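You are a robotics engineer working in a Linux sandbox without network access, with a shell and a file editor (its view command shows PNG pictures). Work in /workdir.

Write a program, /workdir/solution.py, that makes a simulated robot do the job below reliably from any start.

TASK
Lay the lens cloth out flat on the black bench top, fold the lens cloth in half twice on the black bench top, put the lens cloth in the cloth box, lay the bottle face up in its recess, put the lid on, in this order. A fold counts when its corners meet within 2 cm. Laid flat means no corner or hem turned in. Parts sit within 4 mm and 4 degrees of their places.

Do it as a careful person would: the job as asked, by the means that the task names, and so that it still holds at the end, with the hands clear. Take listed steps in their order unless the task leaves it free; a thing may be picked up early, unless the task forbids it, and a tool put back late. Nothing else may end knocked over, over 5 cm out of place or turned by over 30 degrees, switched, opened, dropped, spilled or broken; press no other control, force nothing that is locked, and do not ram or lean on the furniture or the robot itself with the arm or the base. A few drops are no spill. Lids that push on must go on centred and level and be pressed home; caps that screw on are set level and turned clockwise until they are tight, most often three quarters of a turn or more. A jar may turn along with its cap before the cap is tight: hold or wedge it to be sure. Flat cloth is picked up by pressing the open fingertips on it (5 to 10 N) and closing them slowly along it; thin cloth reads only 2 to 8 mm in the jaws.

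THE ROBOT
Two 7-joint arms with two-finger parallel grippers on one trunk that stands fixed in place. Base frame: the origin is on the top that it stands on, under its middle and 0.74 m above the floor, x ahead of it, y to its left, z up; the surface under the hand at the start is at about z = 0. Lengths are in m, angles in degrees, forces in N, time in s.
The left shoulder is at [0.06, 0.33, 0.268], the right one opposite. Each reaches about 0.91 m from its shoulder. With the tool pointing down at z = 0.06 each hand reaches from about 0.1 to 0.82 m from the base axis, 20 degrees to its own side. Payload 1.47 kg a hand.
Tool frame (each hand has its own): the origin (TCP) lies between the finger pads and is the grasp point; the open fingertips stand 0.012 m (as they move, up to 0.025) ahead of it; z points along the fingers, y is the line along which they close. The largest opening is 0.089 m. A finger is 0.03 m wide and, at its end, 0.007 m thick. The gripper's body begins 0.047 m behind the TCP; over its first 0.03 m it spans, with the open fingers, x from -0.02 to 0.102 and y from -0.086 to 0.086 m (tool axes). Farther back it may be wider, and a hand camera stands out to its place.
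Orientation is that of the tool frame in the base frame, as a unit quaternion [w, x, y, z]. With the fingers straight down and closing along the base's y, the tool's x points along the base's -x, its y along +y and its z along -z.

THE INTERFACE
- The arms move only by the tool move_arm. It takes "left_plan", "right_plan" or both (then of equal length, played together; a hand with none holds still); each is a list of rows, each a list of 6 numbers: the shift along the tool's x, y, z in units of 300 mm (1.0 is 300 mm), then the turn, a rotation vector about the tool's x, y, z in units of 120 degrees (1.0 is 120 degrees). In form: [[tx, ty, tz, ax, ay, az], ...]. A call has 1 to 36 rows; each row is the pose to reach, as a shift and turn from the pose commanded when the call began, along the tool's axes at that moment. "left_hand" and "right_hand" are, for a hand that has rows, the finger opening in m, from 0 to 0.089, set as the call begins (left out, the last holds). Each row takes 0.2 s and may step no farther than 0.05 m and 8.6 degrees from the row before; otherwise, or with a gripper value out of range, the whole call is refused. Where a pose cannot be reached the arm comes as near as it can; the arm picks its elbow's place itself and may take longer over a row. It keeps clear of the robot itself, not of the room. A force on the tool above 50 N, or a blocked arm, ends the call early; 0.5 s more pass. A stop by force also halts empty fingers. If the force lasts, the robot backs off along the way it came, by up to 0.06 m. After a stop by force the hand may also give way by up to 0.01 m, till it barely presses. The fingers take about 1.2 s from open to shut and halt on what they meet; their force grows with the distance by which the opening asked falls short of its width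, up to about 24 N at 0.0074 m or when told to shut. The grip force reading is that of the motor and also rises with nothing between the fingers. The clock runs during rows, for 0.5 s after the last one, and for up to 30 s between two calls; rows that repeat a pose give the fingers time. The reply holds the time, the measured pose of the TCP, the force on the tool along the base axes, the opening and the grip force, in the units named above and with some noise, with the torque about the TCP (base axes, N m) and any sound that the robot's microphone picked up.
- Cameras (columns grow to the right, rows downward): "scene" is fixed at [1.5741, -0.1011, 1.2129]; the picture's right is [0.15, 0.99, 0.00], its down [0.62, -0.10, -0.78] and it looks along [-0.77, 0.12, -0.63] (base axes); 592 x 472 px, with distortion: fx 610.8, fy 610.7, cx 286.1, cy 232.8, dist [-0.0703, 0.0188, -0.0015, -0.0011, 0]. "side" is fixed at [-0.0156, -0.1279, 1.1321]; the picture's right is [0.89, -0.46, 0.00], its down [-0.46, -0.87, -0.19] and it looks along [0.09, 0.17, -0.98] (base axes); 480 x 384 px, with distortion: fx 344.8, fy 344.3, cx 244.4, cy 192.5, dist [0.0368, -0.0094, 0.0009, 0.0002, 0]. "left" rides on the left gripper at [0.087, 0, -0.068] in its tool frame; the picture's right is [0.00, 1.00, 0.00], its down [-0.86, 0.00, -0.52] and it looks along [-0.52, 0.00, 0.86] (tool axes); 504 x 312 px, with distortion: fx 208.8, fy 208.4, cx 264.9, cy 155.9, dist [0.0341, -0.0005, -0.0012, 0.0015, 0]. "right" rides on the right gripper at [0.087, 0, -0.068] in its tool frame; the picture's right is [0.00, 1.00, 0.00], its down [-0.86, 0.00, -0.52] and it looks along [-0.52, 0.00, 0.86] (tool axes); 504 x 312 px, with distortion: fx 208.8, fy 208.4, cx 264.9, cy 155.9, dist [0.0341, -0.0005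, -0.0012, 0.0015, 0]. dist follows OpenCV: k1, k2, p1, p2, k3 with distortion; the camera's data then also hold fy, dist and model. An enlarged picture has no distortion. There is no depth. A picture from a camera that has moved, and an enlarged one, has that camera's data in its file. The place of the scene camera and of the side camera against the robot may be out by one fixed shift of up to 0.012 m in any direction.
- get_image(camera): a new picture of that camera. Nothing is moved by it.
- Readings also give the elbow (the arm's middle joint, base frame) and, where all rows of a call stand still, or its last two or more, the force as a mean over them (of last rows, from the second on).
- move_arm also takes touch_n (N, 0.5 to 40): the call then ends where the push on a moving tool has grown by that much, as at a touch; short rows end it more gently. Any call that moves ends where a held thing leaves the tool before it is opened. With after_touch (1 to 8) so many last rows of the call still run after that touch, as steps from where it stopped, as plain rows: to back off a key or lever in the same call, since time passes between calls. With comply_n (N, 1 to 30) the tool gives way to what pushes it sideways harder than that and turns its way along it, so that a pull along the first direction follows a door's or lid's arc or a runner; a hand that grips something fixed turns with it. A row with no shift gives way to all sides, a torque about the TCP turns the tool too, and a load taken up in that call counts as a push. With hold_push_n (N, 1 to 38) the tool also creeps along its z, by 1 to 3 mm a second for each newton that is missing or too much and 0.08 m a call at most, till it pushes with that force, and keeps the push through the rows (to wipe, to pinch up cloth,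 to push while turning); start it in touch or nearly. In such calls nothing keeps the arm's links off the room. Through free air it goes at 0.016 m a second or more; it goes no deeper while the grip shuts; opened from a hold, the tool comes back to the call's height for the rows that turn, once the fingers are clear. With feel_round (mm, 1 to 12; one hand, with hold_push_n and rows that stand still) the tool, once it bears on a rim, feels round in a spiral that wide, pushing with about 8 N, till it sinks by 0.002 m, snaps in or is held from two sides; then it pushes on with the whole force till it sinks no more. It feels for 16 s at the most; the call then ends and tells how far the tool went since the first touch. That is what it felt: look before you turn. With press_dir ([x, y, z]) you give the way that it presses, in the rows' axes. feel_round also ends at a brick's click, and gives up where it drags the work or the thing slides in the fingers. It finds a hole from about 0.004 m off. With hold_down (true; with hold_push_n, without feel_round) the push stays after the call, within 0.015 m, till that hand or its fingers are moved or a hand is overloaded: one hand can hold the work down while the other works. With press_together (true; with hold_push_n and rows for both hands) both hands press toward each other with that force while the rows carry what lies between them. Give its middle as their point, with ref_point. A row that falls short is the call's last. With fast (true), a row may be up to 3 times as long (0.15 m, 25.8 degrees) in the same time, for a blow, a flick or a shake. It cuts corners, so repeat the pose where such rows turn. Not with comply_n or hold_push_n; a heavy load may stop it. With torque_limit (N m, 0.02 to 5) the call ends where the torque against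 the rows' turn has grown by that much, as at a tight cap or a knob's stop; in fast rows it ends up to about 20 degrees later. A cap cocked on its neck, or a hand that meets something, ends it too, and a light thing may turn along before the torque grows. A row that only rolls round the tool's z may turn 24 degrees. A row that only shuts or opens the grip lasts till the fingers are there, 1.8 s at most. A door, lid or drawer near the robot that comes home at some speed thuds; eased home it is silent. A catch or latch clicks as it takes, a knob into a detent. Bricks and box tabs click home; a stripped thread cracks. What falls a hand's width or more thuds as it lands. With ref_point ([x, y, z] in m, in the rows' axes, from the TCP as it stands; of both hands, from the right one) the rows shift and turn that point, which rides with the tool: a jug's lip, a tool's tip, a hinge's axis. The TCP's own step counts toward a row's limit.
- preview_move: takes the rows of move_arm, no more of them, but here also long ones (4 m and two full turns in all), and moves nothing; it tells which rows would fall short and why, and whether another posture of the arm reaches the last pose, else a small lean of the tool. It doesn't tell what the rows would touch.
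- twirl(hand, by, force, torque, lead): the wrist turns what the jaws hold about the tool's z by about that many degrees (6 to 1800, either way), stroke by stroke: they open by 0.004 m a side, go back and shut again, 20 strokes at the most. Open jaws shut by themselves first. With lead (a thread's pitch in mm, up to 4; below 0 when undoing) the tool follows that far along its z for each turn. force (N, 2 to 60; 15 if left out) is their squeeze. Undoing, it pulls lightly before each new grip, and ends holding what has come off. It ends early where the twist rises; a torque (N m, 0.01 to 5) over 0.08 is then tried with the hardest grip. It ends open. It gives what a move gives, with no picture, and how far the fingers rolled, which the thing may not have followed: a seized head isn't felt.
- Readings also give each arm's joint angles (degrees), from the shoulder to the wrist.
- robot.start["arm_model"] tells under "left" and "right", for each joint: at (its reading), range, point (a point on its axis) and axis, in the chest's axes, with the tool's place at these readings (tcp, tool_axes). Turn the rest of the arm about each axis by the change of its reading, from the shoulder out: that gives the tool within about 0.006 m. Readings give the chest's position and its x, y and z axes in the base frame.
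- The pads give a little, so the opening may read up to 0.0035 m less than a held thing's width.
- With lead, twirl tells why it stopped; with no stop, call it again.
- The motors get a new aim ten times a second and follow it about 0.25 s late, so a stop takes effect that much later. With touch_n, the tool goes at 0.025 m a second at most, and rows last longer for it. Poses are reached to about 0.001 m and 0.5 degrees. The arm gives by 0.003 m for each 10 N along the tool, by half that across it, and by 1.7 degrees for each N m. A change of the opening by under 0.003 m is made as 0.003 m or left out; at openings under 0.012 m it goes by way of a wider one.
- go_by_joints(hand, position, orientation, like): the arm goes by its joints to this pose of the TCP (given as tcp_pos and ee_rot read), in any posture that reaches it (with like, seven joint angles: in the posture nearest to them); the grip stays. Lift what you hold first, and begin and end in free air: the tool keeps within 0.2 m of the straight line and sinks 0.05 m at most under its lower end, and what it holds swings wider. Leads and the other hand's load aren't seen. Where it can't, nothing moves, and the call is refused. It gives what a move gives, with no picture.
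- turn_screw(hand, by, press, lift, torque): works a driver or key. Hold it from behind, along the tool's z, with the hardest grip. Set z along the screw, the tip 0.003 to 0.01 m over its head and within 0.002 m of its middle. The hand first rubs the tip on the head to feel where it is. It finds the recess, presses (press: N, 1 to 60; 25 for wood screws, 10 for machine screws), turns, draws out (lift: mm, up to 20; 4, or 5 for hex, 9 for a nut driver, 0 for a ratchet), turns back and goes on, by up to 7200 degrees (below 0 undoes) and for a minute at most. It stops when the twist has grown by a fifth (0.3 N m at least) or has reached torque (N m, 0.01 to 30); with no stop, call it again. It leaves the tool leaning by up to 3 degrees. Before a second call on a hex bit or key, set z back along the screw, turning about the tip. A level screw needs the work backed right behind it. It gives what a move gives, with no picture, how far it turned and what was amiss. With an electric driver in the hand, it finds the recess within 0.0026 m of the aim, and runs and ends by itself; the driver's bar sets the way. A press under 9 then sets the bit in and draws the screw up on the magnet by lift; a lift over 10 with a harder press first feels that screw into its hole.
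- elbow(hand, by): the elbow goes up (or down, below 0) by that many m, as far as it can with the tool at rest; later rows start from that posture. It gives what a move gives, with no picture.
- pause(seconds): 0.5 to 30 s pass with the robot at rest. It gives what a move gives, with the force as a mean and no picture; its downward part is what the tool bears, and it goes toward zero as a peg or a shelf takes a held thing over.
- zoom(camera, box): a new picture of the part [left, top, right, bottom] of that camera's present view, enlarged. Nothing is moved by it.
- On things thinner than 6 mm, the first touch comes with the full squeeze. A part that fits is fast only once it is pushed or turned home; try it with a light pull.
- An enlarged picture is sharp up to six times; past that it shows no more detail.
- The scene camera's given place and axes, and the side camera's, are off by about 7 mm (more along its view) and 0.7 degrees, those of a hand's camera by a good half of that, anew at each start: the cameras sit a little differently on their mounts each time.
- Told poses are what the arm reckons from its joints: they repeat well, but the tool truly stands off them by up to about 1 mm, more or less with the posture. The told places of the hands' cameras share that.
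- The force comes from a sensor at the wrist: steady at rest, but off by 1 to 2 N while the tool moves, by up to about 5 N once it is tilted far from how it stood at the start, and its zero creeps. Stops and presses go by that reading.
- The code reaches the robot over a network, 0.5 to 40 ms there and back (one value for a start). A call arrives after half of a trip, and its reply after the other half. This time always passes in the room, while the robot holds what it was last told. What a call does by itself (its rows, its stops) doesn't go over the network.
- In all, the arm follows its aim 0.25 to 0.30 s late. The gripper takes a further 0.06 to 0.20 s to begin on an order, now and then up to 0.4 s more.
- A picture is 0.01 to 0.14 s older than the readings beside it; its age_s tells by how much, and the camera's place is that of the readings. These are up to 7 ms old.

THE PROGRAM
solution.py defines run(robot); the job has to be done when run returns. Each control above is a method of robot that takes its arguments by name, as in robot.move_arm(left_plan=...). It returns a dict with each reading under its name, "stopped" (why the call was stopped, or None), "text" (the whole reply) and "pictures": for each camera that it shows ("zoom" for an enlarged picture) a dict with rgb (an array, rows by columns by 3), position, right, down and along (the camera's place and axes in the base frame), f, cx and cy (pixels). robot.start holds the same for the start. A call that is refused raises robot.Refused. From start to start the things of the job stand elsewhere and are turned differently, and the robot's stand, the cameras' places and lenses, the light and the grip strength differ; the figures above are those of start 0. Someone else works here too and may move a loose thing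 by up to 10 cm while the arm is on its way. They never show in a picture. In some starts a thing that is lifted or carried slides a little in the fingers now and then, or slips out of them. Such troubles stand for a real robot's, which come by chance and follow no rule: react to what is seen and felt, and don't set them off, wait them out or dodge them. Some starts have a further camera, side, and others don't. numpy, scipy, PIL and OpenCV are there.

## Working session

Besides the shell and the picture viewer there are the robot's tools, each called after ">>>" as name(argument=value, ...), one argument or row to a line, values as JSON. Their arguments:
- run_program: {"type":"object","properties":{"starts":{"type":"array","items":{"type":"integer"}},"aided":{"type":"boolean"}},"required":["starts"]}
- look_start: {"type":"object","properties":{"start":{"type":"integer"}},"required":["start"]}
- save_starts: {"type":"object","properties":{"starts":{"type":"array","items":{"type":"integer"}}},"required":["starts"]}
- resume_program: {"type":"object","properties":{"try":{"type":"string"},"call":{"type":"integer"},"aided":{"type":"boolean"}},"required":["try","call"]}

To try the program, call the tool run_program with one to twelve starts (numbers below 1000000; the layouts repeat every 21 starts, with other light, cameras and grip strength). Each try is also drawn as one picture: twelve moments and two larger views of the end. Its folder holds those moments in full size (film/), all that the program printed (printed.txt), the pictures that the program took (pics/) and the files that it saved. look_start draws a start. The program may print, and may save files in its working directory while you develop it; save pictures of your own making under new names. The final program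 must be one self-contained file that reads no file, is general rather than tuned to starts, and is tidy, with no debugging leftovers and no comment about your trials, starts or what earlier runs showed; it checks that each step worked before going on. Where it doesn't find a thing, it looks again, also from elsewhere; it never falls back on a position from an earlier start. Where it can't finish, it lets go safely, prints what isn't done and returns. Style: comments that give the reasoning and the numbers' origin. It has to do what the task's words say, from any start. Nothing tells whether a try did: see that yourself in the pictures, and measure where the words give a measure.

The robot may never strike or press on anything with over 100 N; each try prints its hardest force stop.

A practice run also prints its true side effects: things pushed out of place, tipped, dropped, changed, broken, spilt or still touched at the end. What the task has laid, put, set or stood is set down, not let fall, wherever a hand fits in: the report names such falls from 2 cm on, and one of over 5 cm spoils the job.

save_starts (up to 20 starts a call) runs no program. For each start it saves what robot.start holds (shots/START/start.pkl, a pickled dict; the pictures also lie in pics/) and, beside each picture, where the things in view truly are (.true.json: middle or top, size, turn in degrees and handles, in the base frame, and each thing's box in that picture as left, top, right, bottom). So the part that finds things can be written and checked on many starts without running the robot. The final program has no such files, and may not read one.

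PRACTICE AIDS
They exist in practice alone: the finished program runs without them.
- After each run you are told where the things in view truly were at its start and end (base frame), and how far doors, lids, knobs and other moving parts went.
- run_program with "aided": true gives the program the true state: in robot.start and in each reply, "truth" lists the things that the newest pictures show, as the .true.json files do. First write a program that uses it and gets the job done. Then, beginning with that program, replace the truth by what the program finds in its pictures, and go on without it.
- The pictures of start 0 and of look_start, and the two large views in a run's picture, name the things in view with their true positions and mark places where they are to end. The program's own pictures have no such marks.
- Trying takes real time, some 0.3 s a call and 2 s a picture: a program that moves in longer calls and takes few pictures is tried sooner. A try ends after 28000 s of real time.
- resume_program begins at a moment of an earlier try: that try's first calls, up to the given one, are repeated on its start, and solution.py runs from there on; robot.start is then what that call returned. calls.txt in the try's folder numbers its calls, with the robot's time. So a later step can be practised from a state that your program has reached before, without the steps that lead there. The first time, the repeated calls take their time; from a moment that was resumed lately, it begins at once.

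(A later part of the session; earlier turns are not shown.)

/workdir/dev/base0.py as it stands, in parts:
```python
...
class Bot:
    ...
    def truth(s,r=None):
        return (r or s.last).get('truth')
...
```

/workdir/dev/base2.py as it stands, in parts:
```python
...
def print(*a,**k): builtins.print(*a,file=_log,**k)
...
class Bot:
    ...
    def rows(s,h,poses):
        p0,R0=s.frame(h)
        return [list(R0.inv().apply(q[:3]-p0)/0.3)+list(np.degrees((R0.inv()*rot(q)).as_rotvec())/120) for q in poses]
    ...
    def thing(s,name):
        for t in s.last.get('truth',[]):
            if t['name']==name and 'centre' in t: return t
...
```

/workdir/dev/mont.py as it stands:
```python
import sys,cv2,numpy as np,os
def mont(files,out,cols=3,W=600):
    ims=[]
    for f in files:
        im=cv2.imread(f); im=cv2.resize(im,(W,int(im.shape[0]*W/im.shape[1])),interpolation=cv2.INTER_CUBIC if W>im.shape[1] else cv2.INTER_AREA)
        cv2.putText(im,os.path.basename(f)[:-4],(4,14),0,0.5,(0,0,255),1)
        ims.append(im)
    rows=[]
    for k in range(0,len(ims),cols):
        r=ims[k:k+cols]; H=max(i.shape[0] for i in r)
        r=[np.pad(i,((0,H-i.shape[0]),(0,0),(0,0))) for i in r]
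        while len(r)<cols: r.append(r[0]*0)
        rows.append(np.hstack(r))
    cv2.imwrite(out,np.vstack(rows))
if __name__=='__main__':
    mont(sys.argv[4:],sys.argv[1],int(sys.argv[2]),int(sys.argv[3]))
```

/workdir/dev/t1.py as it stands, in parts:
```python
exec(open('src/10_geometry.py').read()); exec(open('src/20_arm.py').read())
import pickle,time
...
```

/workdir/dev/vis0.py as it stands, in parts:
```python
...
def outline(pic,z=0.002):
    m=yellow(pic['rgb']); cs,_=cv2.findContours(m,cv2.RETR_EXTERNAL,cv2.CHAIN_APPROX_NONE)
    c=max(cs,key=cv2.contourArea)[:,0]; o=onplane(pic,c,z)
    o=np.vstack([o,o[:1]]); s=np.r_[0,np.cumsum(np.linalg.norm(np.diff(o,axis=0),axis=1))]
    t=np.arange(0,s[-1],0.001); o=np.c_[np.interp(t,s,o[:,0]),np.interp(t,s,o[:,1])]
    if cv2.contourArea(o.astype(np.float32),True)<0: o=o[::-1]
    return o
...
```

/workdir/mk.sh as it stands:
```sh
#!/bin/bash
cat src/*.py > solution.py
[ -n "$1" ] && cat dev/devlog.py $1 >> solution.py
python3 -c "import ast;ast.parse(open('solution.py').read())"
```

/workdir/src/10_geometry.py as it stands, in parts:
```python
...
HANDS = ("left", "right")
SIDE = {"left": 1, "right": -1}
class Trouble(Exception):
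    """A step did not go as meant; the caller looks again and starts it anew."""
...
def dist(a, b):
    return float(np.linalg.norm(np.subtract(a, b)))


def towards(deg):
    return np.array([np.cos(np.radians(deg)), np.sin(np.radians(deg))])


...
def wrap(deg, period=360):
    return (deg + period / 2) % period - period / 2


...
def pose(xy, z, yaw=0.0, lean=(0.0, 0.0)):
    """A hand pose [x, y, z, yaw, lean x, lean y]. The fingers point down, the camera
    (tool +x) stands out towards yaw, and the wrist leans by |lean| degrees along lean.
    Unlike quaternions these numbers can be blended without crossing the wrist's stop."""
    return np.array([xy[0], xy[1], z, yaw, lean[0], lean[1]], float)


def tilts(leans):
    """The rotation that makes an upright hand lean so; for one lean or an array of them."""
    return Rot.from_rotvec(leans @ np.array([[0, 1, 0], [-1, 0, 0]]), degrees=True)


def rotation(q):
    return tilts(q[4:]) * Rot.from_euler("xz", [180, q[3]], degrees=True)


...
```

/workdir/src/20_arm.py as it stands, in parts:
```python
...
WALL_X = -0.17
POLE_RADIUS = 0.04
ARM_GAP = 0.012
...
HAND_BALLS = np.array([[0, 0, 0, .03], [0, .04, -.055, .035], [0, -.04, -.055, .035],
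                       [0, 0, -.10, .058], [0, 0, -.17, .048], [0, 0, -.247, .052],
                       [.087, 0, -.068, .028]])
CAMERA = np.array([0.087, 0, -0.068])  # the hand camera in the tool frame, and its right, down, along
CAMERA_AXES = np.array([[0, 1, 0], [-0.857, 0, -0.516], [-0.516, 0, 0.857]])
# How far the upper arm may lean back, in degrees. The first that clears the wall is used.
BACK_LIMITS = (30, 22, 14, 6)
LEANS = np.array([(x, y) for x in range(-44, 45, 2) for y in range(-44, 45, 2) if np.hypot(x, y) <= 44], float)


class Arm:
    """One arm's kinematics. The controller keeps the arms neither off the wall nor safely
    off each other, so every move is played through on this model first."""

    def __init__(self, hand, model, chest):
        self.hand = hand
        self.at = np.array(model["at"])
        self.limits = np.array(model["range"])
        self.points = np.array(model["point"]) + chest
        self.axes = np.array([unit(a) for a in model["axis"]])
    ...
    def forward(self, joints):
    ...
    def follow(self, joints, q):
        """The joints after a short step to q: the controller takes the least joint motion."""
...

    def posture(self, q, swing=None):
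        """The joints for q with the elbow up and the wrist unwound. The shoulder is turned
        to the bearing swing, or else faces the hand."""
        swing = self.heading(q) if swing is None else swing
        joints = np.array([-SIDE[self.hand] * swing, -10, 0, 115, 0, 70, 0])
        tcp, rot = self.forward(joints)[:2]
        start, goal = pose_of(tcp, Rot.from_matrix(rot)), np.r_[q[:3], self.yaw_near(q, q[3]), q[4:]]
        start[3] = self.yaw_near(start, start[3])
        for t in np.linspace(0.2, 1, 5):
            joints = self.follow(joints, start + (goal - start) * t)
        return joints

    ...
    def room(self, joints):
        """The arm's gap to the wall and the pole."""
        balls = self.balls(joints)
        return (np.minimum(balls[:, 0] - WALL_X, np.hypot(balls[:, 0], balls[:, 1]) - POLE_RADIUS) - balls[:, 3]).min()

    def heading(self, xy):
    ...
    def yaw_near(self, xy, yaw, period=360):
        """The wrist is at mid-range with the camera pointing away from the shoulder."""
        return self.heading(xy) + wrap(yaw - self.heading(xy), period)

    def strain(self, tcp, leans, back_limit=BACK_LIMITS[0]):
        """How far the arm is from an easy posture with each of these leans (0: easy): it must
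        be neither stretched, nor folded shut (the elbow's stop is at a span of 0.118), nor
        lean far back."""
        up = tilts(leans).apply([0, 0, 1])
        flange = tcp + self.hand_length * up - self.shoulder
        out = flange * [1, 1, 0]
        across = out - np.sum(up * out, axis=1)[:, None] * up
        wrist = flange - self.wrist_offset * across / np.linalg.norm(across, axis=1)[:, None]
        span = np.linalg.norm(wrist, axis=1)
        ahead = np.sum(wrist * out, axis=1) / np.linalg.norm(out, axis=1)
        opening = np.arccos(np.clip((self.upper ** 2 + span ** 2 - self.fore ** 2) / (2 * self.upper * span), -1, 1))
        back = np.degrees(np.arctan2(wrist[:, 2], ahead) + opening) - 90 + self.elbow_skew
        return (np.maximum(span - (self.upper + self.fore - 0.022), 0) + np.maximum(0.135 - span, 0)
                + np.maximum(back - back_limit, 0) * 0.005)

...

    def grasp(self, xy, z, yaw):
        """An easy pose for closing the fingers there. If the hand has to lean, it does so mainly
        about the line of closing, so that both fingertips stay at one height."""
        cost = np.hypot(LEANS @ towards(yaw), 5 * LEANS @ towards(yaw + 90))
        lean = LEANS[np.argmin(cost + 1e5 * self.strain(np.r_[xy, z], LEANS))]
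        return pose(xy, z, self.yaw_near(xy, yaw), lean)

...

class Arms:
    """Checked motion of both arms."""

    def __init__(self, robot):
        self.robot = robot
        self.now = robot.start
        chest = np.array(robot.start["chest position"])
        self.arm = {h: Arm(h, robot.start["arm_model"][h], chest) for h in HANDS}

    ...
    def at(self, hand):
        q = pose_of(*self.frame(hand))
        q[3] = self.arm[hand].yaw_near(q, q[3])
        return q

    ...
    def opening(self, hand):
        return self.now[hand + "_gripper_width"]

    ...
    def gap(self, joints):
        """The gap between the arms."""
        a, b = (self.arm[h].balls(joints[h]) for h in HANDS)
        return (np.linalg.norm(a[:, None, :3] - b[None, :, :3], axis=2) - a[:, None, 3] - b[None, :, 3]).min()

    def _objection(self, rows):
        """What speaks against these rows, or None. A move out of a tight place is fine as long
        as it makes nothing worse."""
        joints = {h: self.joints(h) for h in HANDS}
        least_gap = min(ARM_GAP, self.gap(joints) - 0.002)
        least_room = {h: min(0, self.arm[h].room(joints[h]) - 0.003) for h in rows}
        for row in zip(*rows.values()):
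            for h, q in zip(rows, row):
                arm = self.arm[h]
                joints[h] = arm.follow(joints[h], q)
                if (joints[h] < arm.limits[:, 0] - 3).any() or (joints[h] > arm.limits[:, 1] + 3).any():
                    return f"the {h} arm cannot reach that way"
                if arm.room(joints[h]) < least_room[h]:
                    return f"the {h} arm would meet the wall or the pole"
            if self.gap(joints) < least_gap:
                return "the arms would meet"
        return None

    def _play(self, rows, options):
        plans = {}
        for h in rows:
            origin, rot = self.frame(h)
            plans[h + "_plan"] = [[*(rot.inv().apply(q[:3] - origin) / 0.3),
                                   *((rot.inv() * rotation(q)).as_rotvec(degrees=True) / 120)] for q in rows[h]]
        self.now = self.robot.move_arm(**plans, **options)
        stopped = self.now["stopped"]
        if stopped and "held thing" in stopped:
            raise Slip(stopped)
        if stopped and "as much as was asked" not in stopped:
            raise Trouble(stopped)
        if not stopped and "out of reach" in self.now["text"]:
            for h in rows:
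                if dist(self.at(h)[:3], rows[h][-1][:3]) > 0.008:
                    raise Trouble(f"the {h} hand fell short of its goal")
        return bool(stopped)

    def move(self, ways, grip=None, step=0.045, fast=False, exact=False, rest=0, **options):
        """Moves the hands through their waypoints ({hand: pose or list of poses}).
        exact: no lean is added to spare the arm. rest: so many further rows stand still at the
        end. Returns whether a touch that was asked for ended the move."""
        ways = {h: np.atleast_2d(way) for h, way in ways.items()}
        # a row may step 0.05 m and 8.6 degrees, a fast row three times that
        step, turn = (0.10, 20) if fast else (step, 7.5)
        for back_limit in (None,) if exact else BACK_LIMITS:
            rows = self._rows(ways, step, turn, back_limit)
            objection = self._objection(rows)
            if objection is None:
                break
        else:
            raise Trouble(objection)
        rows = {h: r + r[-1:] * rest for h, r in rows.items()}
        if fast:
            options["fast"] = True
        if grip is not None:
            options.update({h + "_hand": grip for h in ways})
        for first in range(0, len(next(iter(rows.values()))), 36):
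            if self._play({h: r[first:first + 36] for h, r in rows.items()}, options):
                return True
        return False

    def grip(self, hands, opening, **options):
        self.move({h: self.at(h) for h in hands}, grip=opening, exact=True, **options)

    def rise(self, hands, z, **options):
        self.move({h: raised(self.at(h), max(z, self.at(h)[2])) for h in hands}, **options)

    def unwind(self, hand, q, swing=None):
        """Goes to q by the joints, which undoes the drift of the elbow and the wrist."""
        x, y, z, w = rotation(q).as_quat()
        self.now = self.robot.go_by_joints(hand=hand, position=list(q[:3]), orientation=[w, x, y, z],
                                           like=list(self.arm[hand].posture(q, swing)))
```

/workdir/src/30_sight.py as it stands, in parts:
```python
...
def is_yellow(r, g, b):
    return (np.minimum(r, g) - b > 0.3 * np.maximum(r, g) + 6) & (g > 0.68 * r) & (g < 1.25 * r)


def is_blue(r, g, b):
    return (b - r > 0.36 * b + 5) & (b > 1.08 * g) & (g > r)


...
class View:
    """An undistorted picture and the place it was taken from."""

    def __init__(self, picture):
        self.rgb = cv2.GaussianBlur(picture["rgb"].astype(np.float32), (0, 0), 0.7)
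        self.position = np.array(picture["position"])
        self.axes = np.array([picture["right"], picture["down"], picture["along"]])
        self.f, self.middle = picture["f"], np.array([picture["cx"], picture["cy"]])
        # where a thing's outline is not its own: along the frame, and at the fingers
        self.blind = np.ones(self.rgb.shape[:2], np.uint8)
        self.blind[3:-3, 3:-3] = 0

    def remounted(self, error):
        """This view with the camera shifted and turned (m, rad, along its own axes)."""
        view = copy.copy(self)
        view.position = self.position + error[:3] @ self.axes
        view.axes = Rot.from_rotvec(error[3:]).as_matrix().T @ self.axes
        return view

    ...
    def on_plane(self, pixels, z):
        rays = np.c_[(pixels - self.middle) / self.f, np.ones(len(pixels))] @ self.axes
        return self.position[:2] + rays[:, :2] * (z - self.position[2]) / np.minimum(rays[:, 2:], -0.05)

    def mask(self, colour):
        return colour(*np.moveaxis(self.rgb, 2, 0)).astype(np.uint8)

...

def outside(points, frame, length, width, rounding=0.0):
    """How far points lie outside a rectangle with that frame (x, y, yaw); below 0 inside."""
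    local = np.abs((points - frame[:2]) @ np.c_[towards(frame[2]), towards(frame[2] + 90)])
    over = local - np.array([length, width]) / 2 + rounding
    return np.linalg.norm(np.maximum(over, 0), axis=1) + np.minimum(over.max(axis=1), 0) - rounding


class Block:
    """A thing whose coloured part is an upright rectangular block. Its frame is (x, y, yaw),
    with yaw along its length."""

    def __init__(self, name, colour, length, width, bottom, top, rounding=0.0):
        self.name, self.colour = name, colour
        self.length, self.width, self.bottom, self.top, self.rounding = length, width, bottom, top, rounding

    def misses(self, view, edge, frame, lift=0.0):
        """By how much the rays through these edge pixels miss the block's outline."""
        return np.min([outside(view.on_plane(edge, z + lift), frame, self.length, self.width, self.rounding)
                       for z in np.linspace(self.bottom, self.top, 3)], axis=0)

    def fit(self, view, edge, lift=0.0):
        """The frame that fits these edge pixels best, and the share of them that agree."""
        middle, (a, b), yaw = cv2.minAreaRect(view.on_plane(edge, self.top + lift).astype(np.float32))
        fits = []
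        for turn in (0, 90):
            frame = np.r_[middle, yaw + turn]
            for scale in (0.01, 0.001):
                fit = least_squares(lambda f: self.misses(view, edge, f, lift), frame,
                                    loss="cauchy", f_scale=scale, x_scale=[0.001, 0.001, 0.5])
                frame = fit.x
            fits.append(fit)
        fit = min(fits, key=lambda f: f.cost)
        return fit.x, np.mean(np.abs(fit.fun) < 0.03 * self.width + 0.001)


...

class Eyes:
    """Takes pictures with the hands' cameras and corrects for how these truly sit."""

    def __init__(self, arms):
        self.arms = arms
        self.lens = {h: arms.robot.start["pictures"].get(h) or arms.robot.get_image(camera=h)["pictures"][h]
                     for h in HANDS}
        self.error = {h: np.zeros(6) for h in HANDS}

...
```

```bash
cd /workdir && python3 - <<'E'
s=open('src/20_arm.py').read()
s=s.replace('''LEANS = np.array([(x, y) for x in range(-44, 45, 2) for y in range(-44, 45, 2) if np.hypot(x, y) <= 44], float)
''','''LEANS = np.array([(x, y) for x in range(-42, 43, 3) for y in range(-42, 43, 3) if np.hypot(x, y) <= 42], float)
PARK = {h: pose((0.42, 0.45 * SIDE[h]), 0.26) for h in HANDS}
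''')
s=s.replace("BACK_LIMITS = (30, 22, 14, 6)","BACK_LIMITS = (28, 20, 40, 12, 4)")
s=s.replace('''    def posture(self, q, swing=None):
        """The joints for q with the elbow up and the wrist unwound. The shoulder is turned
        to the bearing swing, or else faces the hand."""
        swing = self.heading(q) if swing is None else swing
        joints = np.array([-SIDE[self.hand] * swing, -10, 0, 115, 0, 70, 0])
''','''    def posture(self, q):
        """The joints for q with the elbow up and the wrist unwound."""
        joints = np.array([-SIDE[self.hand] * self.heading(q), -10, 0, 115, 0, 70, 0])
''')
s=s.replace('''        """The arm's gap to the wall and the pole."""
        balls = self.balls(joints)
        return (np.minimum(balls[:, 0] - WALL_X, np.hypot(balls[:, 0], balls[:, 1]) - POLE_RADIUS) - balls[:, 3]).min()
''','''        """The arm's gap to the wall and the pole, and the hand's to the arm's own column."""
        balls = self.balls(joints)
        gaps = np.minimum(balls[:, 0] - WALL_X, np.hypot(balls[:, 0], balls[:, 1]) - POLE_RADIUS) - balls[:, 3]
        return min(gaps.min(), gap_between(balls[:4], balls[-len(HAND_BALLS):]))
''')
s=s.replace('''class Arm:
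''','''def gap_between(a, b):
    """The least gap between two sets of balls."""
    return (np.linalg.norm(a[:, None, :3] - b[None, :, :3], axis=2) - a[:, None, 3] - b[None, :, 3]).min()


class Arm:
''')
s=s.replace('''        a, b = (self.arm[h].balls(joints[h]) for h in HANDS)
        return (np.linalg.norm(a[:, None, :3] - b[None, :, :3], axis=2) - a[:, None, 3] - b[None, :, 3]).min()
''','''        return gap_between(*(self.arm[h].balls(joints[h] if h in joints else self.joints(h)) for h in HANDS))
''')
s=s.replace('"""The gap between the arms."""','"""The gap between the arms with these joints; an arm that is not named stays as it is."""')
s=s.replace('''        lean far back."""''','''        lean far back, unless it faces sideways, where the wall is not behind it."""''')
s=s.replace('''        return (np.maximum(span - (self.upper''','''        back -= 0.5 * np.maximum(np.abs(np.degrees(np.arctan2(out[:, 1], out[:, 0]))) - 40, 0)
        return (np.maximum(span - (self.upper''')
i=s.index('    def grasp('); j=s.index('class Arms')
s=s[:i].rstrip()+'\n\n\n'+s[j:]
i=s.index('    def _objection'); j=s.index('    def _play')
s=s[:i]+'''    def _objection(self, course):
        """What speaks against this course ({hand: joints} for each moment), or None. A move out
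        of a tight place is fine as long as it makes nothing worse."""
        least_gap = min(ARM_GAP, self.gap({}) - 0.002)
        least_room = {h: min(0, self.arm[h].room(self.joints(h)) - 0.003) for h in HANDS}
        for joints in course:
            for h, angles in joints.items():
                arm = self.arm[h]
                if (angles < arm.limits[:, 0] - 3).any() or (angles > arm.limits[:, 1] + 3).any():
                    return f"the {h} arm cannot reach that way"
                if arm.room(angles) < least_room[h]:
                    return f"the {h} arm has no room that way"
            if self.gap(joints) < least_gap:
                return "the arms would meet"
        return None

    def _course(self, rows):
        joints = {h: self.joints(h) for h in rows}
        for row in zip(*rows.values()):
            joints = {h: self.arm[h].follow(joints[h], q) for h, q in zip(rows, row)}
            yield joints

'''+s[j:]
s=s.replace("objection = self._objection(rows)","objection = self._objection(self._course(rows))")
i=s.index('    def unwind')
s=s[:i]+'''    def hop(self, hand, q):
        """Takes a free hand to q by its joints. That swings it round its shoulder, and undoes the
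        drift of elbow and wrist that straight moves bring. Failing that, it goes by way of its
        parking place."""
        self.rise([hand], 0.10, fast=True)
        if self._hop(hand, q) is None:
            return
        objection = self._hop(hand, PARK[hand]) or self._hop(hand, q)
        if objection:
            raise Trouble(objection)

    def _hop(self, hand, q):
        arm, start = self.arm[hand], self.joints(hand)
        goal = arm.posture(q)
        course = np.linspace(start, goal, 2 + int(np.abs(goal - start).max() / 8))[1:]
        if min(arm.forward(joints)[0][2] for joints in course) < min(q[2], 0.10) - 0.015:
            return f"the {hand} hand would sweep the bench"
        objection = self._objection({hand: joints} for joints in course)
        if objection:
            return objection
        x, y, z, w = rotation(q).as_quat()
        try:
            self.now = self.robot.go_by_joints(hand=hand, position=list(q[:3]), orientation=[w, x, y, z], like=list(goal))
        except self.robot.Refused as refusal:
            return str(refusal)
        return self.now["stopped"]

    def park(self, *hands):
        for hand in hands:
            if dist(self.at(hand)[:3], PARK[hand][:3]) > 0.02:
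                self.hop(hand, PARK[hand])

    def _cheapest(self, hand, poses, costs):
        """The cheapest of these poses that is easy for the arm and leaves it room."""
        arm = self.arm[hand]
        easy = np.flatnonzero(arm.strain(poses[:, :3], poses[:, 4:]) == 0)
        for i in easy[np.argsort(costs[easy])][:300]:
            joints = arm.posture(poses[i])
            if arm.room(joints) > 0.012 and self.gap({hand: joints}) > ARM_GAP + 0.008:
                return poses[i]
        raise Trouble(f"the {hand} hand has no room at {np.round(poses[:, :2].mean(axis=0), 2)}")

    def grasp_pose(self, hand, xy, z, yaw):
        """A pose for closing the fingers there. If the hand has to lean, it does so mainly about
        the line of closing, so that both fingertips stay at one height."""
        poses = np.array([pose(xy, z, self.arm[hand].yaw_near(xy, yaw), lean) for lean in LEANS])
        return self._cheapest(hand, poses, np.hypot(LEANS @ towards(yaw), 4 * LEANS @ towards(yaw + 90)))

    def view_pose(self, hand, xy, height, yaws):
        """A pose whose camera, at that height, looks steeply down at xy. The fingers fill the
        picture's lower part, so xy is put 12 degrees above its middle: 19 off the tool's axis."""
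        poses, costs = [], []
        leans = LEANS[(LEANS % 6 == 0).all(axis=1)]
        for rank, yaw in enumerate(yaws):
            rots = tilts(leans) * rotation(pose(xy, 0, yaw))
            rays = rots.apply([-np.sin(np.radians(19)), 0, np.cos(np.radians(19))])
            tcps = np.r_[xy, 0] + rays * height / rays[:, 2:] - rots.apply(CAMERA)
            slant = np.degrees(np.arccos(-rays[:, 2]))
            poses.append(np.c_[tcps, np.full(len(leans), yaw), leans][slant < 55])
            costs.append((slant + 0.7 * np.linalg.norm(leans, axis=1) + 4 * rank)[slant < 55])
        return self._cheapest(hand, np.vstack(poses), np.concatenate(costs))


'''
open('src/20_arm.py','w').write(s)

s=open('src/30_sight.py').read()
s=s.replace("(b - r > 0.36 * b + 5) & (b > 1.08 * g) & (g > r)","(b - r > 0.24 * b + 5) & (b > 1.02 * g) & (g > r)")
s=s.replace('''    def __init__(self, picture):
        self.rgb = cv2.GaussianBlur(picture["rgb"].astype(np.float32), (0, 0), 0.7)
''','''    def __init__(self, picture, cast=1.0):
        self.rgb = cv2.GaussianBlur((picture["rgb"] / cast).astype(np.float32), (0, 0), 0.8)
''')
i=s.index('    def mask('); j=s.index('def outside')
s=s[:i]+'''    def colours(self, pixels):
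        pixels = pixels.astype(np.float32)
        return cv2.remap(self.rgb, pixels[..., 0], pixels[..., 1], cv2.INTER_LINEAR, borderMode=cv2.BORDER_REPLICATE)

    def sample(self, frame, along, across, z):
        """The colours, as (r, g, b), on a grid of points given in a thing's frame."""
        u, v = np.meshgrid(along, across, indexing="ij")
        xy = frame[:2] + u[..., None] * towards(frame[2]) + v[..., None] * towards(frame[2] + 90)
        return np.moveaxis(self.colours(self.pixels(np.dstack([xy, np.full(u.shape, z)]))), 2, 0)

    def patches(self, colour, z, least):
        """The patches of that colour with at least that area at the height z, largest first, as
        (area, outline in pixels, which of these pixels are truly the patch's edge)."""
        mask = colour(*np.moveaxis(self.rgb, 2, 0)).astype(np.uint8)
        found = []
        for contour in cv2.findContours(mask, cv2.RETR_EXTERNAL, cv2.CHAIN_APPROX_NONE)[0]:
            edge = contour[:, 0]
            area = cv2.contourArea(self.on_plane(edge, z).astype(np.float32))
            if area >= least and len(edge) >= 12:
                found.append((area, self._sharpened(edge), self.blind[edge[:, 1], edge[:, 0]] == 0))
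        return sorted(found, key=lambda patch: -patch[0])

    def _sharpened(self, edge):
        """Moves each pixel of an outline across it, to where the colour changes fastest."""
        normals = (np.roll(edge, -3, axis=0) - np.roll(edge, 3, axis=0))[:, ::-1] * [1, -1]
        normals = normals / np.maximum(np.linalg.norm(normals, axis=1, keepdims=True), 1)
        steps = np.arange(-3, 3.1, 0.5)
        profiles = self.colours(edge[:, None] + steps[:, None] * normals[:, None])
        weights = np.sum(np.diff(profiles, axis=1) ** 2, axis=2) ** 2 + 1e-6
        return edge + normals * (weights @ (steps[1:] - 0.25) / weights.sum(axis=1))[:, None]


'''+s[j:]
i=s.index('class Block')
s=s[:i]+'''class Thing:
    """A rigid thing. It is found by a coloured part that is an upright rectangular block.
    A frame is (x, y, yaw), with yaw along the length."""
    name = colour = length = width = bottom = top = None
    rounding = 0.0
    close_up = 0.33  # the camera's height for a measurement

    def misses(self, view, edge, frame, lift=0.0):
        """By how much the rays through these edge pixels miss the block's outline."""
        return np.min([outside(view.on_plane(edge, z + lift), frame, self.length, self.width, self.rounding)
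                       for z in np.linspace(self.bottom, self.top, 3)], axis=0)

    def _fit(self, view, edge, lift):
        middle, _, yaw = cv2.minAreaRect(view.on_plane(edge, self.top + lift).astype(np.float32))
        fits = []
        for turn in (0, 90):
            frame = np.r_[middle, yaw + turn]
            for scale in (0.05 * self.width, 0.001):
                fit = least_squares(lambda f: self.misses(view, edge, f, lift), frame,
                                    loss="cauchy", f_scale=scale, x_scale=[0.001, 0.001, 0.5])
                frame = fit.x
            fits.append(fit)
        return min(fits, key=lambda f: f.cost)

    def spot(self, view, lift=0.0):
        """The thing's frame and its edge pixels, or None if the view does not show it. It
        stands that much above the bench."""
        size = self.length * self.width
        for area, edge, true in view.patches(self.colour, self.top + lift, 0.35 * size):
            if area < 2 * size and true.mean() > 0.4:
                edge = edge[true][::1 + true.sum() // 300]
                fit = self._fit(view, edge, lift)
                if np.mean(np.abs(fit.fun) < 0.02 * self.width + 0.002) > 0.6:
                    frame = self.recognise(view, fit.x, lift)
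                    if frame is not None:
                        return frame, edge
        return None

    def recognise(self, view, block, lift):
        """The thing's frame, given its block's, or None if that block is something else."""
        raise NotImplementedError


# The kit's sizes are as measured on it.
class Box(Thing):
    """Its yaw points from the bottle's end, which holds dark foam, to the cloth's end."""
    name, colour = "box", staticmethod(is_blue)
    length, width, bottom, top, rounding = 0.28, 0.21, 0.0, 0.05, 0.005

    def recognise(self, view, block, lift):
        for frame in (block, block + [0, 0, 180]):
            r, g, b = view.sample(frame, np.linspace(-0.11, -0.08, 5), [-0.08, -0.07, 0.07, 0.08], 0.02)
            if np.mean(~is_blue(r, g, b) & ~is_yellow(r, g, b)) > 0.5:
                return np.r_[frame[:2], wrap(frame[2])]
        return None


class Lid(Thing):
    """A plate on a low lip, with a dark knob in its middle."""
    name, colour = "lid", staticmethod(is_blue)
    length, width, bottom, top = 0.284, 0.214, 0.008, 0.012

    def recognise(self, view, block, lift):
        knob = is_blue(*view.sample(block, [-0.004, 0.004], [-0.004, 0.004], 0.034 + lift))
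        plate = is_blue(*view.sample(block, [-0.1, -0.08, 0.08, 0.1], [-0.07, 0.07], self.top + lift))
        return block if knob.mean() < 0.5 and plate.mean() > 0.7 else None


class Bottle(Thing):
    """Found by its green label. Its yaw points to the cap."""
    name, colour = "bottle", staticmethod(is_green)
    length, width, bottom, top = 0.048, 0.023, 0.028, 0.028
    close_up = 0.24

    def recognise(self, view, block, lift):
        return block


BOX, LID, BOTTLE = Box(), Lid(), Bottle()


class Eyes:
    """Takes pictures with the hands' cameras and corrects for how these truly sit."""

    def __init__(self, arms):
        self.arms = arms
        self.lens = {h: arms.robot.get_image(camera=h)["pictures"][h] for h in HANDS}
        self.cast = {h: self._cast(self.lens[h]["rgb"]) for h in HANDS}
        self.error = {h: np.zeros(6) for h in HANDS}

    @staticmethod
    def _cast(rgb):
        """The camera's colour cast, from the bench top, which is the commonest dark grey."""
        pixels = rgb.reshape(-1, 3).astype(float)
        light = pixels.max(axis=1)
        grey = np.median(pixels[(light > 35) & (light < 130) & (np.ptp(pixels, axis=1) < 0.25 * light)], axis=0)
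        return grey / grey.mean() * [1.015, 1, 0.985]  # the bench itself is slightly bluish

    def snap(self, hand, point=None, radius=None):
        """A picture, enlarged to the ball of that radius round the point if one is given."""
        lens = self.lens[hand]
        size = np.array(lens["rgb"].shape[1::-1])
        tcp, rot = self.arms.frame(hand)
        box = np.r_[0, 0, size]
        if point is not None:
            ray = CAMERA_AXES @ (rot.inv().apply(point - tcp) - CAMERA)
            middle = np.clip([lens["cx"], lens["cy"]] + lens["f"] * ray[:2] / ray[2], 0, size)
            half = max(lens["f"] * radius / ray[2], 20)
            box = np.r_[np.maximum(middle - half, 0), np.minimum(middle + half, size)]
        picture = self.arms.robot.zoom(camera=hand, box=[int(v) for v in box])["pictures"]["zoom"]
        view = View(picture, self.cast[hand]).remounted(self.error[hand])
        gap = self.arms.opening(hand) / 2
        tip = 0.028 - 0.28 * gap  # the fingers draw back as they open
        for side in (-1, 1):
            corners = [[x, side * (gap + y), z] for x in (-0.019, 0.019)
                       for y, z in ((-0.004, tip), (0.012, tip), (-0.004, -0.04), (0.04, -0.04))]
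            hull = cv2.convexHull(view.pixels(tcp + rot.apply(corners)).astype(np.int32))
            cv2.fillConvexPoly(view.blind, hull, 1)
        return view

    def look(self, hand, xy, height, radius=None, yaw=None):
        """Brings the hand's camera over xy and takes a picture."""
        arms = self.arms
        yaws = arms.arm[hand].heading(xy) + np.array([0, -45, 45, -90, 90]) if yaw is None else [yaw]
        q = arms.view_pose(hand, xy, height, yaws)
        if dist(arms.at(hand), q) > 0.01:
            arms.hop(hand, q)
        if arms.opening(hand) < 0.085:
            arms.grip([hand], 0.089)
        return self.snap(hand, None if radius is None else np.r_[xy, 0], radius)

    def find(self, hand, thing, guess=None, lift=0.0):
        """The thing's frame, measured from close by. Where it is not at the guess, the hand
        looks over its part of the bench from several places."""
        for place in [None] + SEARCH[hand]:
            try:
                if place is not None:
                    seen = thing.spot(self.look(hand, np.array(place), 0.42, 0.3), lift)
                    guess = None if seen is None else seen[0]
                for _ in range(3 if guess is not None else 0):
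                    seen = thing.spot(self.look(hand, guess[:2], thing.close_up + lift, 0.7 * thing.length + 0.04), lift)
                    if seen is None:
                        break
                    if dist(seen[0][:2], guess[:2]) < 0.03:
                        return seen[0]
                    guess = seen[0]
            except Trouble as trouble:
                print(f"looking for the {thing.name}: {trouble}")
        raise Trouble(f"the {thing.name} is not to be seen")

    def calibrate(self, hand, thing, frame):
        """Each camera sits some 4 mm and half a degree off its told place. A thing of known size,
        seen from three sides, shows by how much: only the true mount makes the views agree."""
        heading = np.clip(self.arms.arm[hand].heading(frame), -30, 30)
        self.error[hand] = np.zeros(6)
        sights = []
        for turn, height in ((-75, 0.35), (0, 0.30), (75, 0.35)):
            view = self.look(hand, frame[:2], height, 0.21, heading + turn)
            seen = thing.spot(view)
            if seen is None:
                raise Trouble(f"the {thing.name} was not seen from all sides")
            sights.append((view, seen[1]))

        def misses(x):
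            return np.concatenate([thing.misses(view.remounted(x[:6]), edge, x[6:]) for view, edge in sights])

        def costs(x, scale):
            # stray pixels saturate; all edges together count as 30 readings good to 0.5 mm
            edges = scale * np.arctan(misses(x) / scale)
            return np.r_[edges / 0.0005 * np.sqrt(30 / len(edges)), x[:3] / 0.004, x[3:6] / np.radians(0.4)]

        x = np.r_[np.zeros(6), frame]
        for scale in (0.005, 0.001):
            x = least_squares(costs, x, args=(scale,), x_scale=[.001] * 3 + [.003] * 3 + [.001, .001, .5]).x
        if np.mean(np.abs(misses(x)) < 0.002) < 0.8:
            raise Trouble(f"the views of the {thing.name} disagree")
        self.error[hand] = x[:6]
        return x[6:]


'''
s=s.replace('''class Eyes:''','''SEARCH = {"left": [(0.3, 0.36), (0.3, 0.05), (0.25, 0.58), (0.15, 0.1)],
          "right": [(0.3, -0.36), (0.17, -0.13), (0.17, -0.54), (0.35, 0.0)]}


class Eyes:''').replace("BOX, LID, BOTTLE = Box(), Lid(), Bottle()\n\n\nSEARCH","BOX, LID, BOTTLE = Box(), Lid(), Bottle()\n# Where the hands look when they search; each view shows some 0.3 m round its place.\nSEARCH")
open('src/30_sight.py','w').write(s)
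E
cat > dev/exp4.py <<'E'
def main(r):
    A=Arms(r); E=Eyes(A)
    for h in ('right','left','right'):
        try: A.park(h)
        except Trouble as e: print('park',e)
    out={}
    for h,B,n in (('left',BOX,'cloth box'),('right',LID,'box lid')):
        t=r.truth[n]
        F=E.find(h,B)
        G=E.calibrate(h,B,F)
        print(B.name,'raw',((F-np.r_[t['centre'][:2],0])[:2]*1000).round(1),'cal',((G[:2]-t['centre'][:2])*1000).round(1),round(wrap(G[2]-t['yaw']-90,180),1),'err',(E.error[h][:3]*1000).round(1),np.degrees(E.error[h][3:]).round(2))
        if h=='left':
            E.look(h,G[:2]-[0.08,0],0.24,0.11); out['box']=(r.n,G)
            A.park(h)
    F=E.find('right',BOTTLE); out['bottle']=(r.n,F); b=r.truth['cleaner bottle']
    print('bottle',((F[:2]-b['centre'][:2])@np.c_[towards(b['yaw']),towards(b['yaw']+90)]*1000).round(1),round(wrap(F[2]-b['yaw'],180),1))
    pickle.dump((E.error,E.cast,out),open('err.pkl','wb'))
    A.park('right')
E
./mk.sh dev/exp4.py
```

```text
(no output)
```

>>> run_program(
  starts=[17,2,0,10],
  aided=true,
)

```text
start 17: the program ran to its end; ended at 63 s after 53 calls; force stops 0; side effects: none; picture: runs/022_start17/film.png
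truly, at the start (base frame, m): lens cloth middle [0.188, 0.131, 0.021], its own corners [[0.239, 0.078, 0.001], [0.166, 0.123, 0.004], [0.113, 0.243, 0.001], [0.158, 0.118, 0.039]], 18% lying open; black bench top top [0.165, 0.13, 0.0], turned 90.0 degrees; cloth box top [0.343, 0.48, 0.004], turned 90.0 degrees; cleaner bottle middle [0.002, -0.137, 0.014], turned 74.0 degrees; box lid middle [0.287, -0.149, 0.019], turned -173.0 degrees; cloth box middle [0.305, 0.48, 0.025], turned 90.0 degrees
truly, at the end (base frame, m): lens cloth middle [0.188, 0.131, 0.021], its own corners [[0.239, 0.078, 0.001], [0.166, 0.123, 0.004], [0.113, 0.243, 0.001], [0.158, 0.118, 0.039]], 18% lying open; black bench top top [0.165, 0.13, 0.0], turned 90.0 degrees; cloth box top [0.343, 0.48, 0.004], turned 90.0 degrees; cleaner bottle middle [0.002, -0.137, 0.014], turned 74.0 degrees; box lid middle [0.287, -0.149, 0.019], turned -173.0 degrees; cloth box middle [0.305, 0.48, 0.025], turned 90.0 degrees; red tape gun middle [0.301, -0.743, 0.029], turned -175.0 degrees
box raw [ 0.1 -1.8] cal [-0.2 -1.1] -0.1 err [-0.4  1.3  1.2] [ 0.09  0.02 -0.15]
lid raw [-2.5  7.1] cal [-0.8 -1.4] 0.2 err [ 5.7 -4.  -0.5] [-0.08  0.12  0.15]
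bottle [-17.3  -0.2] 0.7

start 2: the program ran to its end; ended at 60 s after 53 calls; force stops 0; side effects: none; picture: runs/022_start2/film.png
truly, at the start (base frame, m): lens cloth middle [0.244, 0.02, 0.02], its own corners [[0.269, -0.047, 0.001], [0.246, 0.034, 0.001], [0.214, 0.162, 0.001], [0.307, 0.046, 0.001]], 20% lying open; black bench top top [0.165, 0.03, 0.0], turned 90.0 degrees; cloth box top [0.343, 0.38, 0.004], turned 90.0 degrees; cleaner bottle middle [0.023, -0.206, 0.014], turned -93.0 degrees; box lid middle [0.331, -0.409, 0.019], turned 87.0 degrees; cloth box middle [0.305, 0.38, 0.025], turned 90.0 degrees
truly, at the end (base frame, m): lens cloth middle [0.244, 0.02, 0.02], its own corners [[0.269, -0.047, 0.001], [0.246, 0.034, 0.001], [0.214, 0.162, 0.001], [0.307, 0.046, 0.001]], 20% lying open; black bench top top [0.165, 0.03, 0.0], turned 90.0 degrees; cloth box top [0.343, 0.38, 0.004], turned 90.0 degrees; cleaner bottle middle [0.023, -0.206, 0.014], turned -93.0 degrees; box lid middle [0.331, -0.409, 0.019], turned 87.0 degrees; cloth box middle [0.305, 0.38, 0.025], turned 90.0 degrees; yellow lead plug middle [0.253, 0.764, 0.006], turned 90.0 degrees
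box raw [-0.1 -3.3] cal [0.2 0. ] -0.2 err [-1.9  3.3 -6.3] [ 0.08 -0.01  0.08]
lid raw [ 1.1 -0.4] cal [2.5 1.3] -0.3 err [-2.6 -0.6  0.8] [-0.26  0.09  0.07]
bottle [-15.9   0. ] -0.2

start 0: the program ran to its end; ended at 54 s after 51 calls; force stops 0; side effects: none; picture: runs/022_start0/film.png
truly, at the start (base frame, m): lens cloth middle [0.198, 0.12, 0.018], its own corners [[0.213, 0.042, 0.001], [0.172, 0.126, 0.001], [0.149, 0.259, 0.001], [0.158, 0.145, 0.028]], 19% lying open; black bench top top [0.165, 0.13, 0.0], turned 90.0 degrees; cloth box top [0.343, 0.48, 0.004], turned 90.0 degrees; cleaner bottle middle [0.095, -0.173, 0.014], turned 38.0 degrees; box lid middle [0.348, -0.169, 0.019], turned 165.0 degrees; cloth box middle [0.305, 0.48, 0.025], turned 90.0 degrees
truly, at the end (base frame, m): lens cloth middle [0.198, 0.12, 0.018], its own corners [[0.213, 0.042, 0.001], [0.172, 0.126, 0.001], [0.149, 0.259, 0.001], [0.158, 0.145, 0.028]], 19% lying open; black bench top top [0.165, 0.13, 0.0], turned 90.0 degrees; cloth box top [0.343, 0.48, 0.004], turned 90.0 degrees; cleaner bottle middle [0.095, -0.173, 0.014], turned 38.0 degrees; box lid middle [0.348, -0.169, 0.019], turned 165.0 degrees; cloth box middle [0.305, 0.48, 0.025], turned 90.0 degrees
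box raw [-5.   1.9] cal [-0.5  0.5] -0.2 err [-0.1 -1.   6.2] [ 0.12 -0.19  0.11]
lid raw [-5.9  5.8] cal [-1.3  0.6] 0.3 err [ 4.9 -0.3  1.9] [ 0.18  0.15 -0.03]
bottle [-14.7   1.9] 0.4
EXC Trouble('the right arm has no room that way')

start 10: the program ran to its end; ended at 52 s after 47 calls; force stops 0; side effects: none; picture: runs/022_start10/film.png
truly, at the start (base frame, m): lens cloth middle [0.189, -0.127, 0.021], its own corners [[0.215, -0.195, 0.001], [0.161, -0.121, 0.001], [0.132, 0.012, 0.001], [0.191, -0.139, 0.07]], 20% lying open; black bench top top [0.165, -0.17, 0.0], turned 90.0 degrees; cloth box top [0.343, 0.18, 0.004], turned 90.0 degrees; cleaner bottle middle [-0.013, -0.487, 0.014], turned 101.0 degrees; box lid middle [0.288, -0.511, 0.019], turned 0.0 degrees; cloth box middle [0.305, 0.18, 0.025], turned 90.0 degrees; red tape gun middle [0.301, -1.043, 0.029], turned -175.0 degrees
truly, at the end (base frame, m): lens cloth middle [0.189, -0.127, 0.021], its own corners [[0.215, -0.195, 0.001], [0.161, -0.121, 0.001], [0.132, 0.012, 0.001], [0.191, -0.139, 0.07]], 20% lying open; black bench top top [0.165, -0.17, 0.0], turned 90.0 degrees; cloth box top [0.343, 0.18, 0.004], turned 90.0 degrees; cleaner bottle middle [-0.013, -0.487, 0.014], turned 101.0 degrees; box lid middle [0.288, -0.511, 0.019], turned 0.0 degrees; yellow test lead middle [0.373, 0.586, 0.003]; yellow lead plug middle [0.253, 0.564, 0.006], turned 90.0 degrees; yellow lead plug middle [0.253, 0.608, 0.006], turned 90.0 degrees; white test lead middle [0.373, 0.696, 0.003]; white lead plug middle [0.253, 0.674, 0.006], turned 90.0 degrees; cloth box middle [0.305, 0.18, 0.025], turned 90.0 degrees; white lead plug middle [0.253, 0.718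, 0.006], turned 90.0 degrees
box raw [-2.1 -3. ] cal [-0.5 -0.5] 0.1 err [-1.9  1.3 -1.8] [ 0.23 -0.13 -0.08]
EXC Trouble('the lid was not seen from all sides')
```

```bash
cd /workdir && grep -v "^   cloth" runs/022_start0/log.txt | tail -32 | head -14 | cut -c1-170;  grep -v "^   cloth" runs/022_start10/log.txt | grep -B1 -A0 -E "zoom" | tail -12 | cut -c1-170; python3 dev/mont.py /tmp/m.png 4 450 $(ls runs/022_start10/s0*.png | tail -4) $(ls runs/022_start17/s0*.png | tail -1) $(ls runs/022_start2/s0*.png | tail -1) $(ls runs/022_start0/s0*.png | tail -2)
```

```text
[#41 43s real 39] zoom {'camera': 'right', 'box': [137, 0, 392, 237]}
[#42 44s real 40] move_arm {'right_plan': 1, 'fast': True}
     right [  0.363  -0.192   0.264 104.807   6.031 -11.747] F [-0.3, -0.2, 0.0] w 0.0888 0.0 j [33, -27, -14, 137, 6, 71, -86]
[#43 47s real 42] go_by_joints {}
     right [ 0.402 -0.368  0.362 -7.231  5.848 -0.14 ] F [0.1, -0.2, 0.0] w 0.0888 0.0 j [-5, -20, 0, 114, 0, 91, 1]
[#44 47s real 42] zoom {'camera': 'right', 'box': [127, 0, 403, 249]}
[#45 48s real 43] move_arm {'right_plan': 1, 'fast': True}
     right [ 0.402 -0.368  0.361 -7.117  5.848 -0.134] F [0.1, -0.2, -0.1] w 0.0888 0.0 j [-5, -20, 0, 114, 0, 91, 1]
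[#46 50s real 44] go_by_joints {}
     right [ 0.197 -0.079  0.352 61.181  0.058 -0.099] F [-0.2, -0.2, 0.3] w 0.0888 0.1 j [59, -37, 1, 129, 0, 88, 0]
[#47 50s real 45] zoom {'camera': 'right', 'box': [121, 0, 409, 255]}
[#48 50s real 46] move_arm {'right_plan': 1, 'fast': True}
     right [ 0.198 -0.079  0.352 61.082  0.058 -0.099] F [-0.2, -0.2, 0.3] w 0.0888 0.1 j [59, -37, 1, 129, 0, 88, 0]
[#49 54s real 48] go_by_joints {}
--
     right [  0.332  -0.513   0.255 -82.523   6.037   5.838] F [-0.5, 0.4, 0.1] w 0.0889 0.0 j [-38, -27, 8, 138, -4, 71, 53]
[#38 44s real 39] zoom {'camera': 'right', 'box': [115, 0, 413, 260]}
--
     right [  0.196  -0.591   0.352 -62.262  -0.196   0.118] F [0.2, -0.1, 0.0] w 0.0889 0.0 j [-60, -35, -1, 128, 0, 87, 0]
[#41 46s real 42] zoom {'camera': 'right', 'box': [121, 0, 408, 255]}
--
     right [  0.284  -0.561   0.261 -39.122  -5.883  -5.941] F [-0.3, -0.4, 0.0] w 0.0889 0.1 j [-44, -30, -6, 139, 5, 71, -12]
[#44 48s real 44] zoom {'camera': 'right', 'box': [119, 0, 409, 256]}
--
     right [   0.337   -0.494    0.263 -105.195   12.147   11.749] F [-0.1, 0.1, 0.2] w 0.0889 0.2 j [-37, -26, 15, 135, -9, 76, 83]
[#47 52s real 47] zoom {'camera': 'right', 'box': [137, 0, 390, 237]}
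```

View /tmp/m.png

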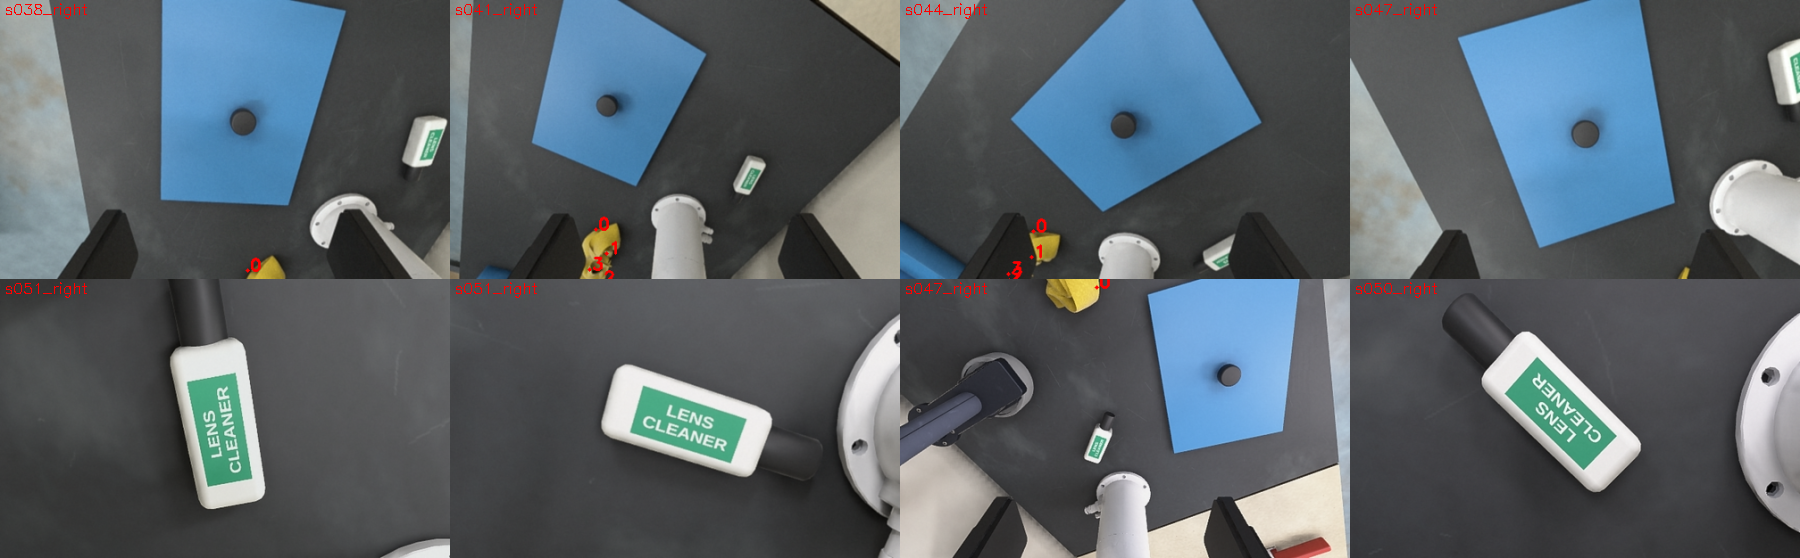

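```bash
cd /workdir && cat > dev/off.py <<'E'
import pickle,numpy as np,glob,json,sys
for f in sorted(glob.glob('/workdir/src/*.py')): exec(open(f).read())
np.set_printoptions(precision=4,suppress=True,linewidth=200)
def load(run,k,cal=True):
    f=glob.glob(f'/workdir/runs/{run}/s{k:03d}_*.pkl')[0]; p,t=pickle.load(open(f,'rb')); h=f.split('_')[-1][:-4]
    e=glob.glob(f'/workdir/runs/{run}/err.pkl')
    if e and cal:
        err,cast=pickle.load(open(e[0],'rb'))[:2]; return View(p,cast[h]).remounted(err[h]),t
    return View(p),t
def ortho(v,F,a,b,z,res=0.00025,grid=0.01):
    al=np.arange(a[0],a[1],res); ac=np.arange(b[0],b[1],res)
    im=np.ascontiguousarray(np.clip(np.moveaxis(v.sample(np.array(F,float),al,ac,z),0,2),0,255).astype(np.uint8))
    for x in np.arange(np.ceil(a[0]/grid),a[1]/grid-.01):
        r=int(round((x*grid-a[0])/res)); im[r,::6]=(255,0,0); cv2.putText(im,'%d'%(x*grid*1000),(2,r),0,0.35,(255,255,0))
    for y in np.arange(np.ceil(b[0]/grid),b[1]/grid-.01):
        c=int(round((y*grid-b[0])/res)); im[::6,c]=(255,0,0); cv2.putText(im,'%d'%(y*grid*1000),(c,12),0,0.35,(255,255,0))
    return im
E
cat > /tmp/a.py <<'E'
exec(open('dev/off.py').read())
for k in (38,41,44,47):
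    v,t=load('022_start10',k)
    for area,edge,true in v.patches(is_blue,0.012,0.02):
        fit=LID._fit(v,edge[true][::3],0); print(k,area,true.mean(),fit.x,np.mean(np.abs(fit.fun)<0.006),LID.recognise(v,fit.x,0))
ims=[]
for run in ('022_start17','022_start2'):
    _,_,o=pickle.load(open(f'runs/{run}/err.pkl','rb'))
    v,t=load(run,o['box'][0]); ims.append(ortho(v,o['box'][1],(-0.145,-0.05),(-0.11,0.11),0.02))
    v,t=load(run,o['bottle'][0]); ims.append(ortho(v,o['bottle'][1]+[0,0,90],(-0.03,0.03),(-0.11,0.11),0.028))
    a,e,tr=v.patches(is_green,0.028,0.0003)[0]; print(cv2.minAreaRect(v.on_plane(e,0.028).astype(np.float32)))
cv2.imwrite('/tmp/m.png',np.hstack([np.vstack(ims[:2]),np.vstack(ims[2:])])[:,:,::-1])
E
python3 /tmp/a.py
```

```text
38 0.06407747226108085 0.7888748419721872 [ 0.2875 -0.5158 89.8058] 0.5865384615384616 [ 0.2875 -0.5158 89.8058]
41 0.06283646515557417 0.879045996592845 [ 0.2902 -0.5163 89.9211] 1.0 [ 0.2902 -0.5163 89.9211]
44 0.0635880529545807 0.8675078864353313 [ 0.2883 -0.5224 90.0332] 0.8097826086956522 [ 0.2883 -0.5224 90.0332]
44 0.028893944710427832 0.38073394495412843 [  0.3711   0.1686 179.6512] 0.9642857142857143 None
47 0.06538942271499915 0.9109756097560976 [ 0.2865 -0.5118 89.8698] 0.5140562248995983 [ 0.2865 -0.5118 89.8698]
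((-0.002759018912911415, -0.15441380441188812), (0.050633564591407776, 0.022270983085036278), 74.75057220458984)
((0.02384164184331894, -0.19051574170589447), (0.05024416372179985, 0.02209140546619892), 86.80387878417969)
```

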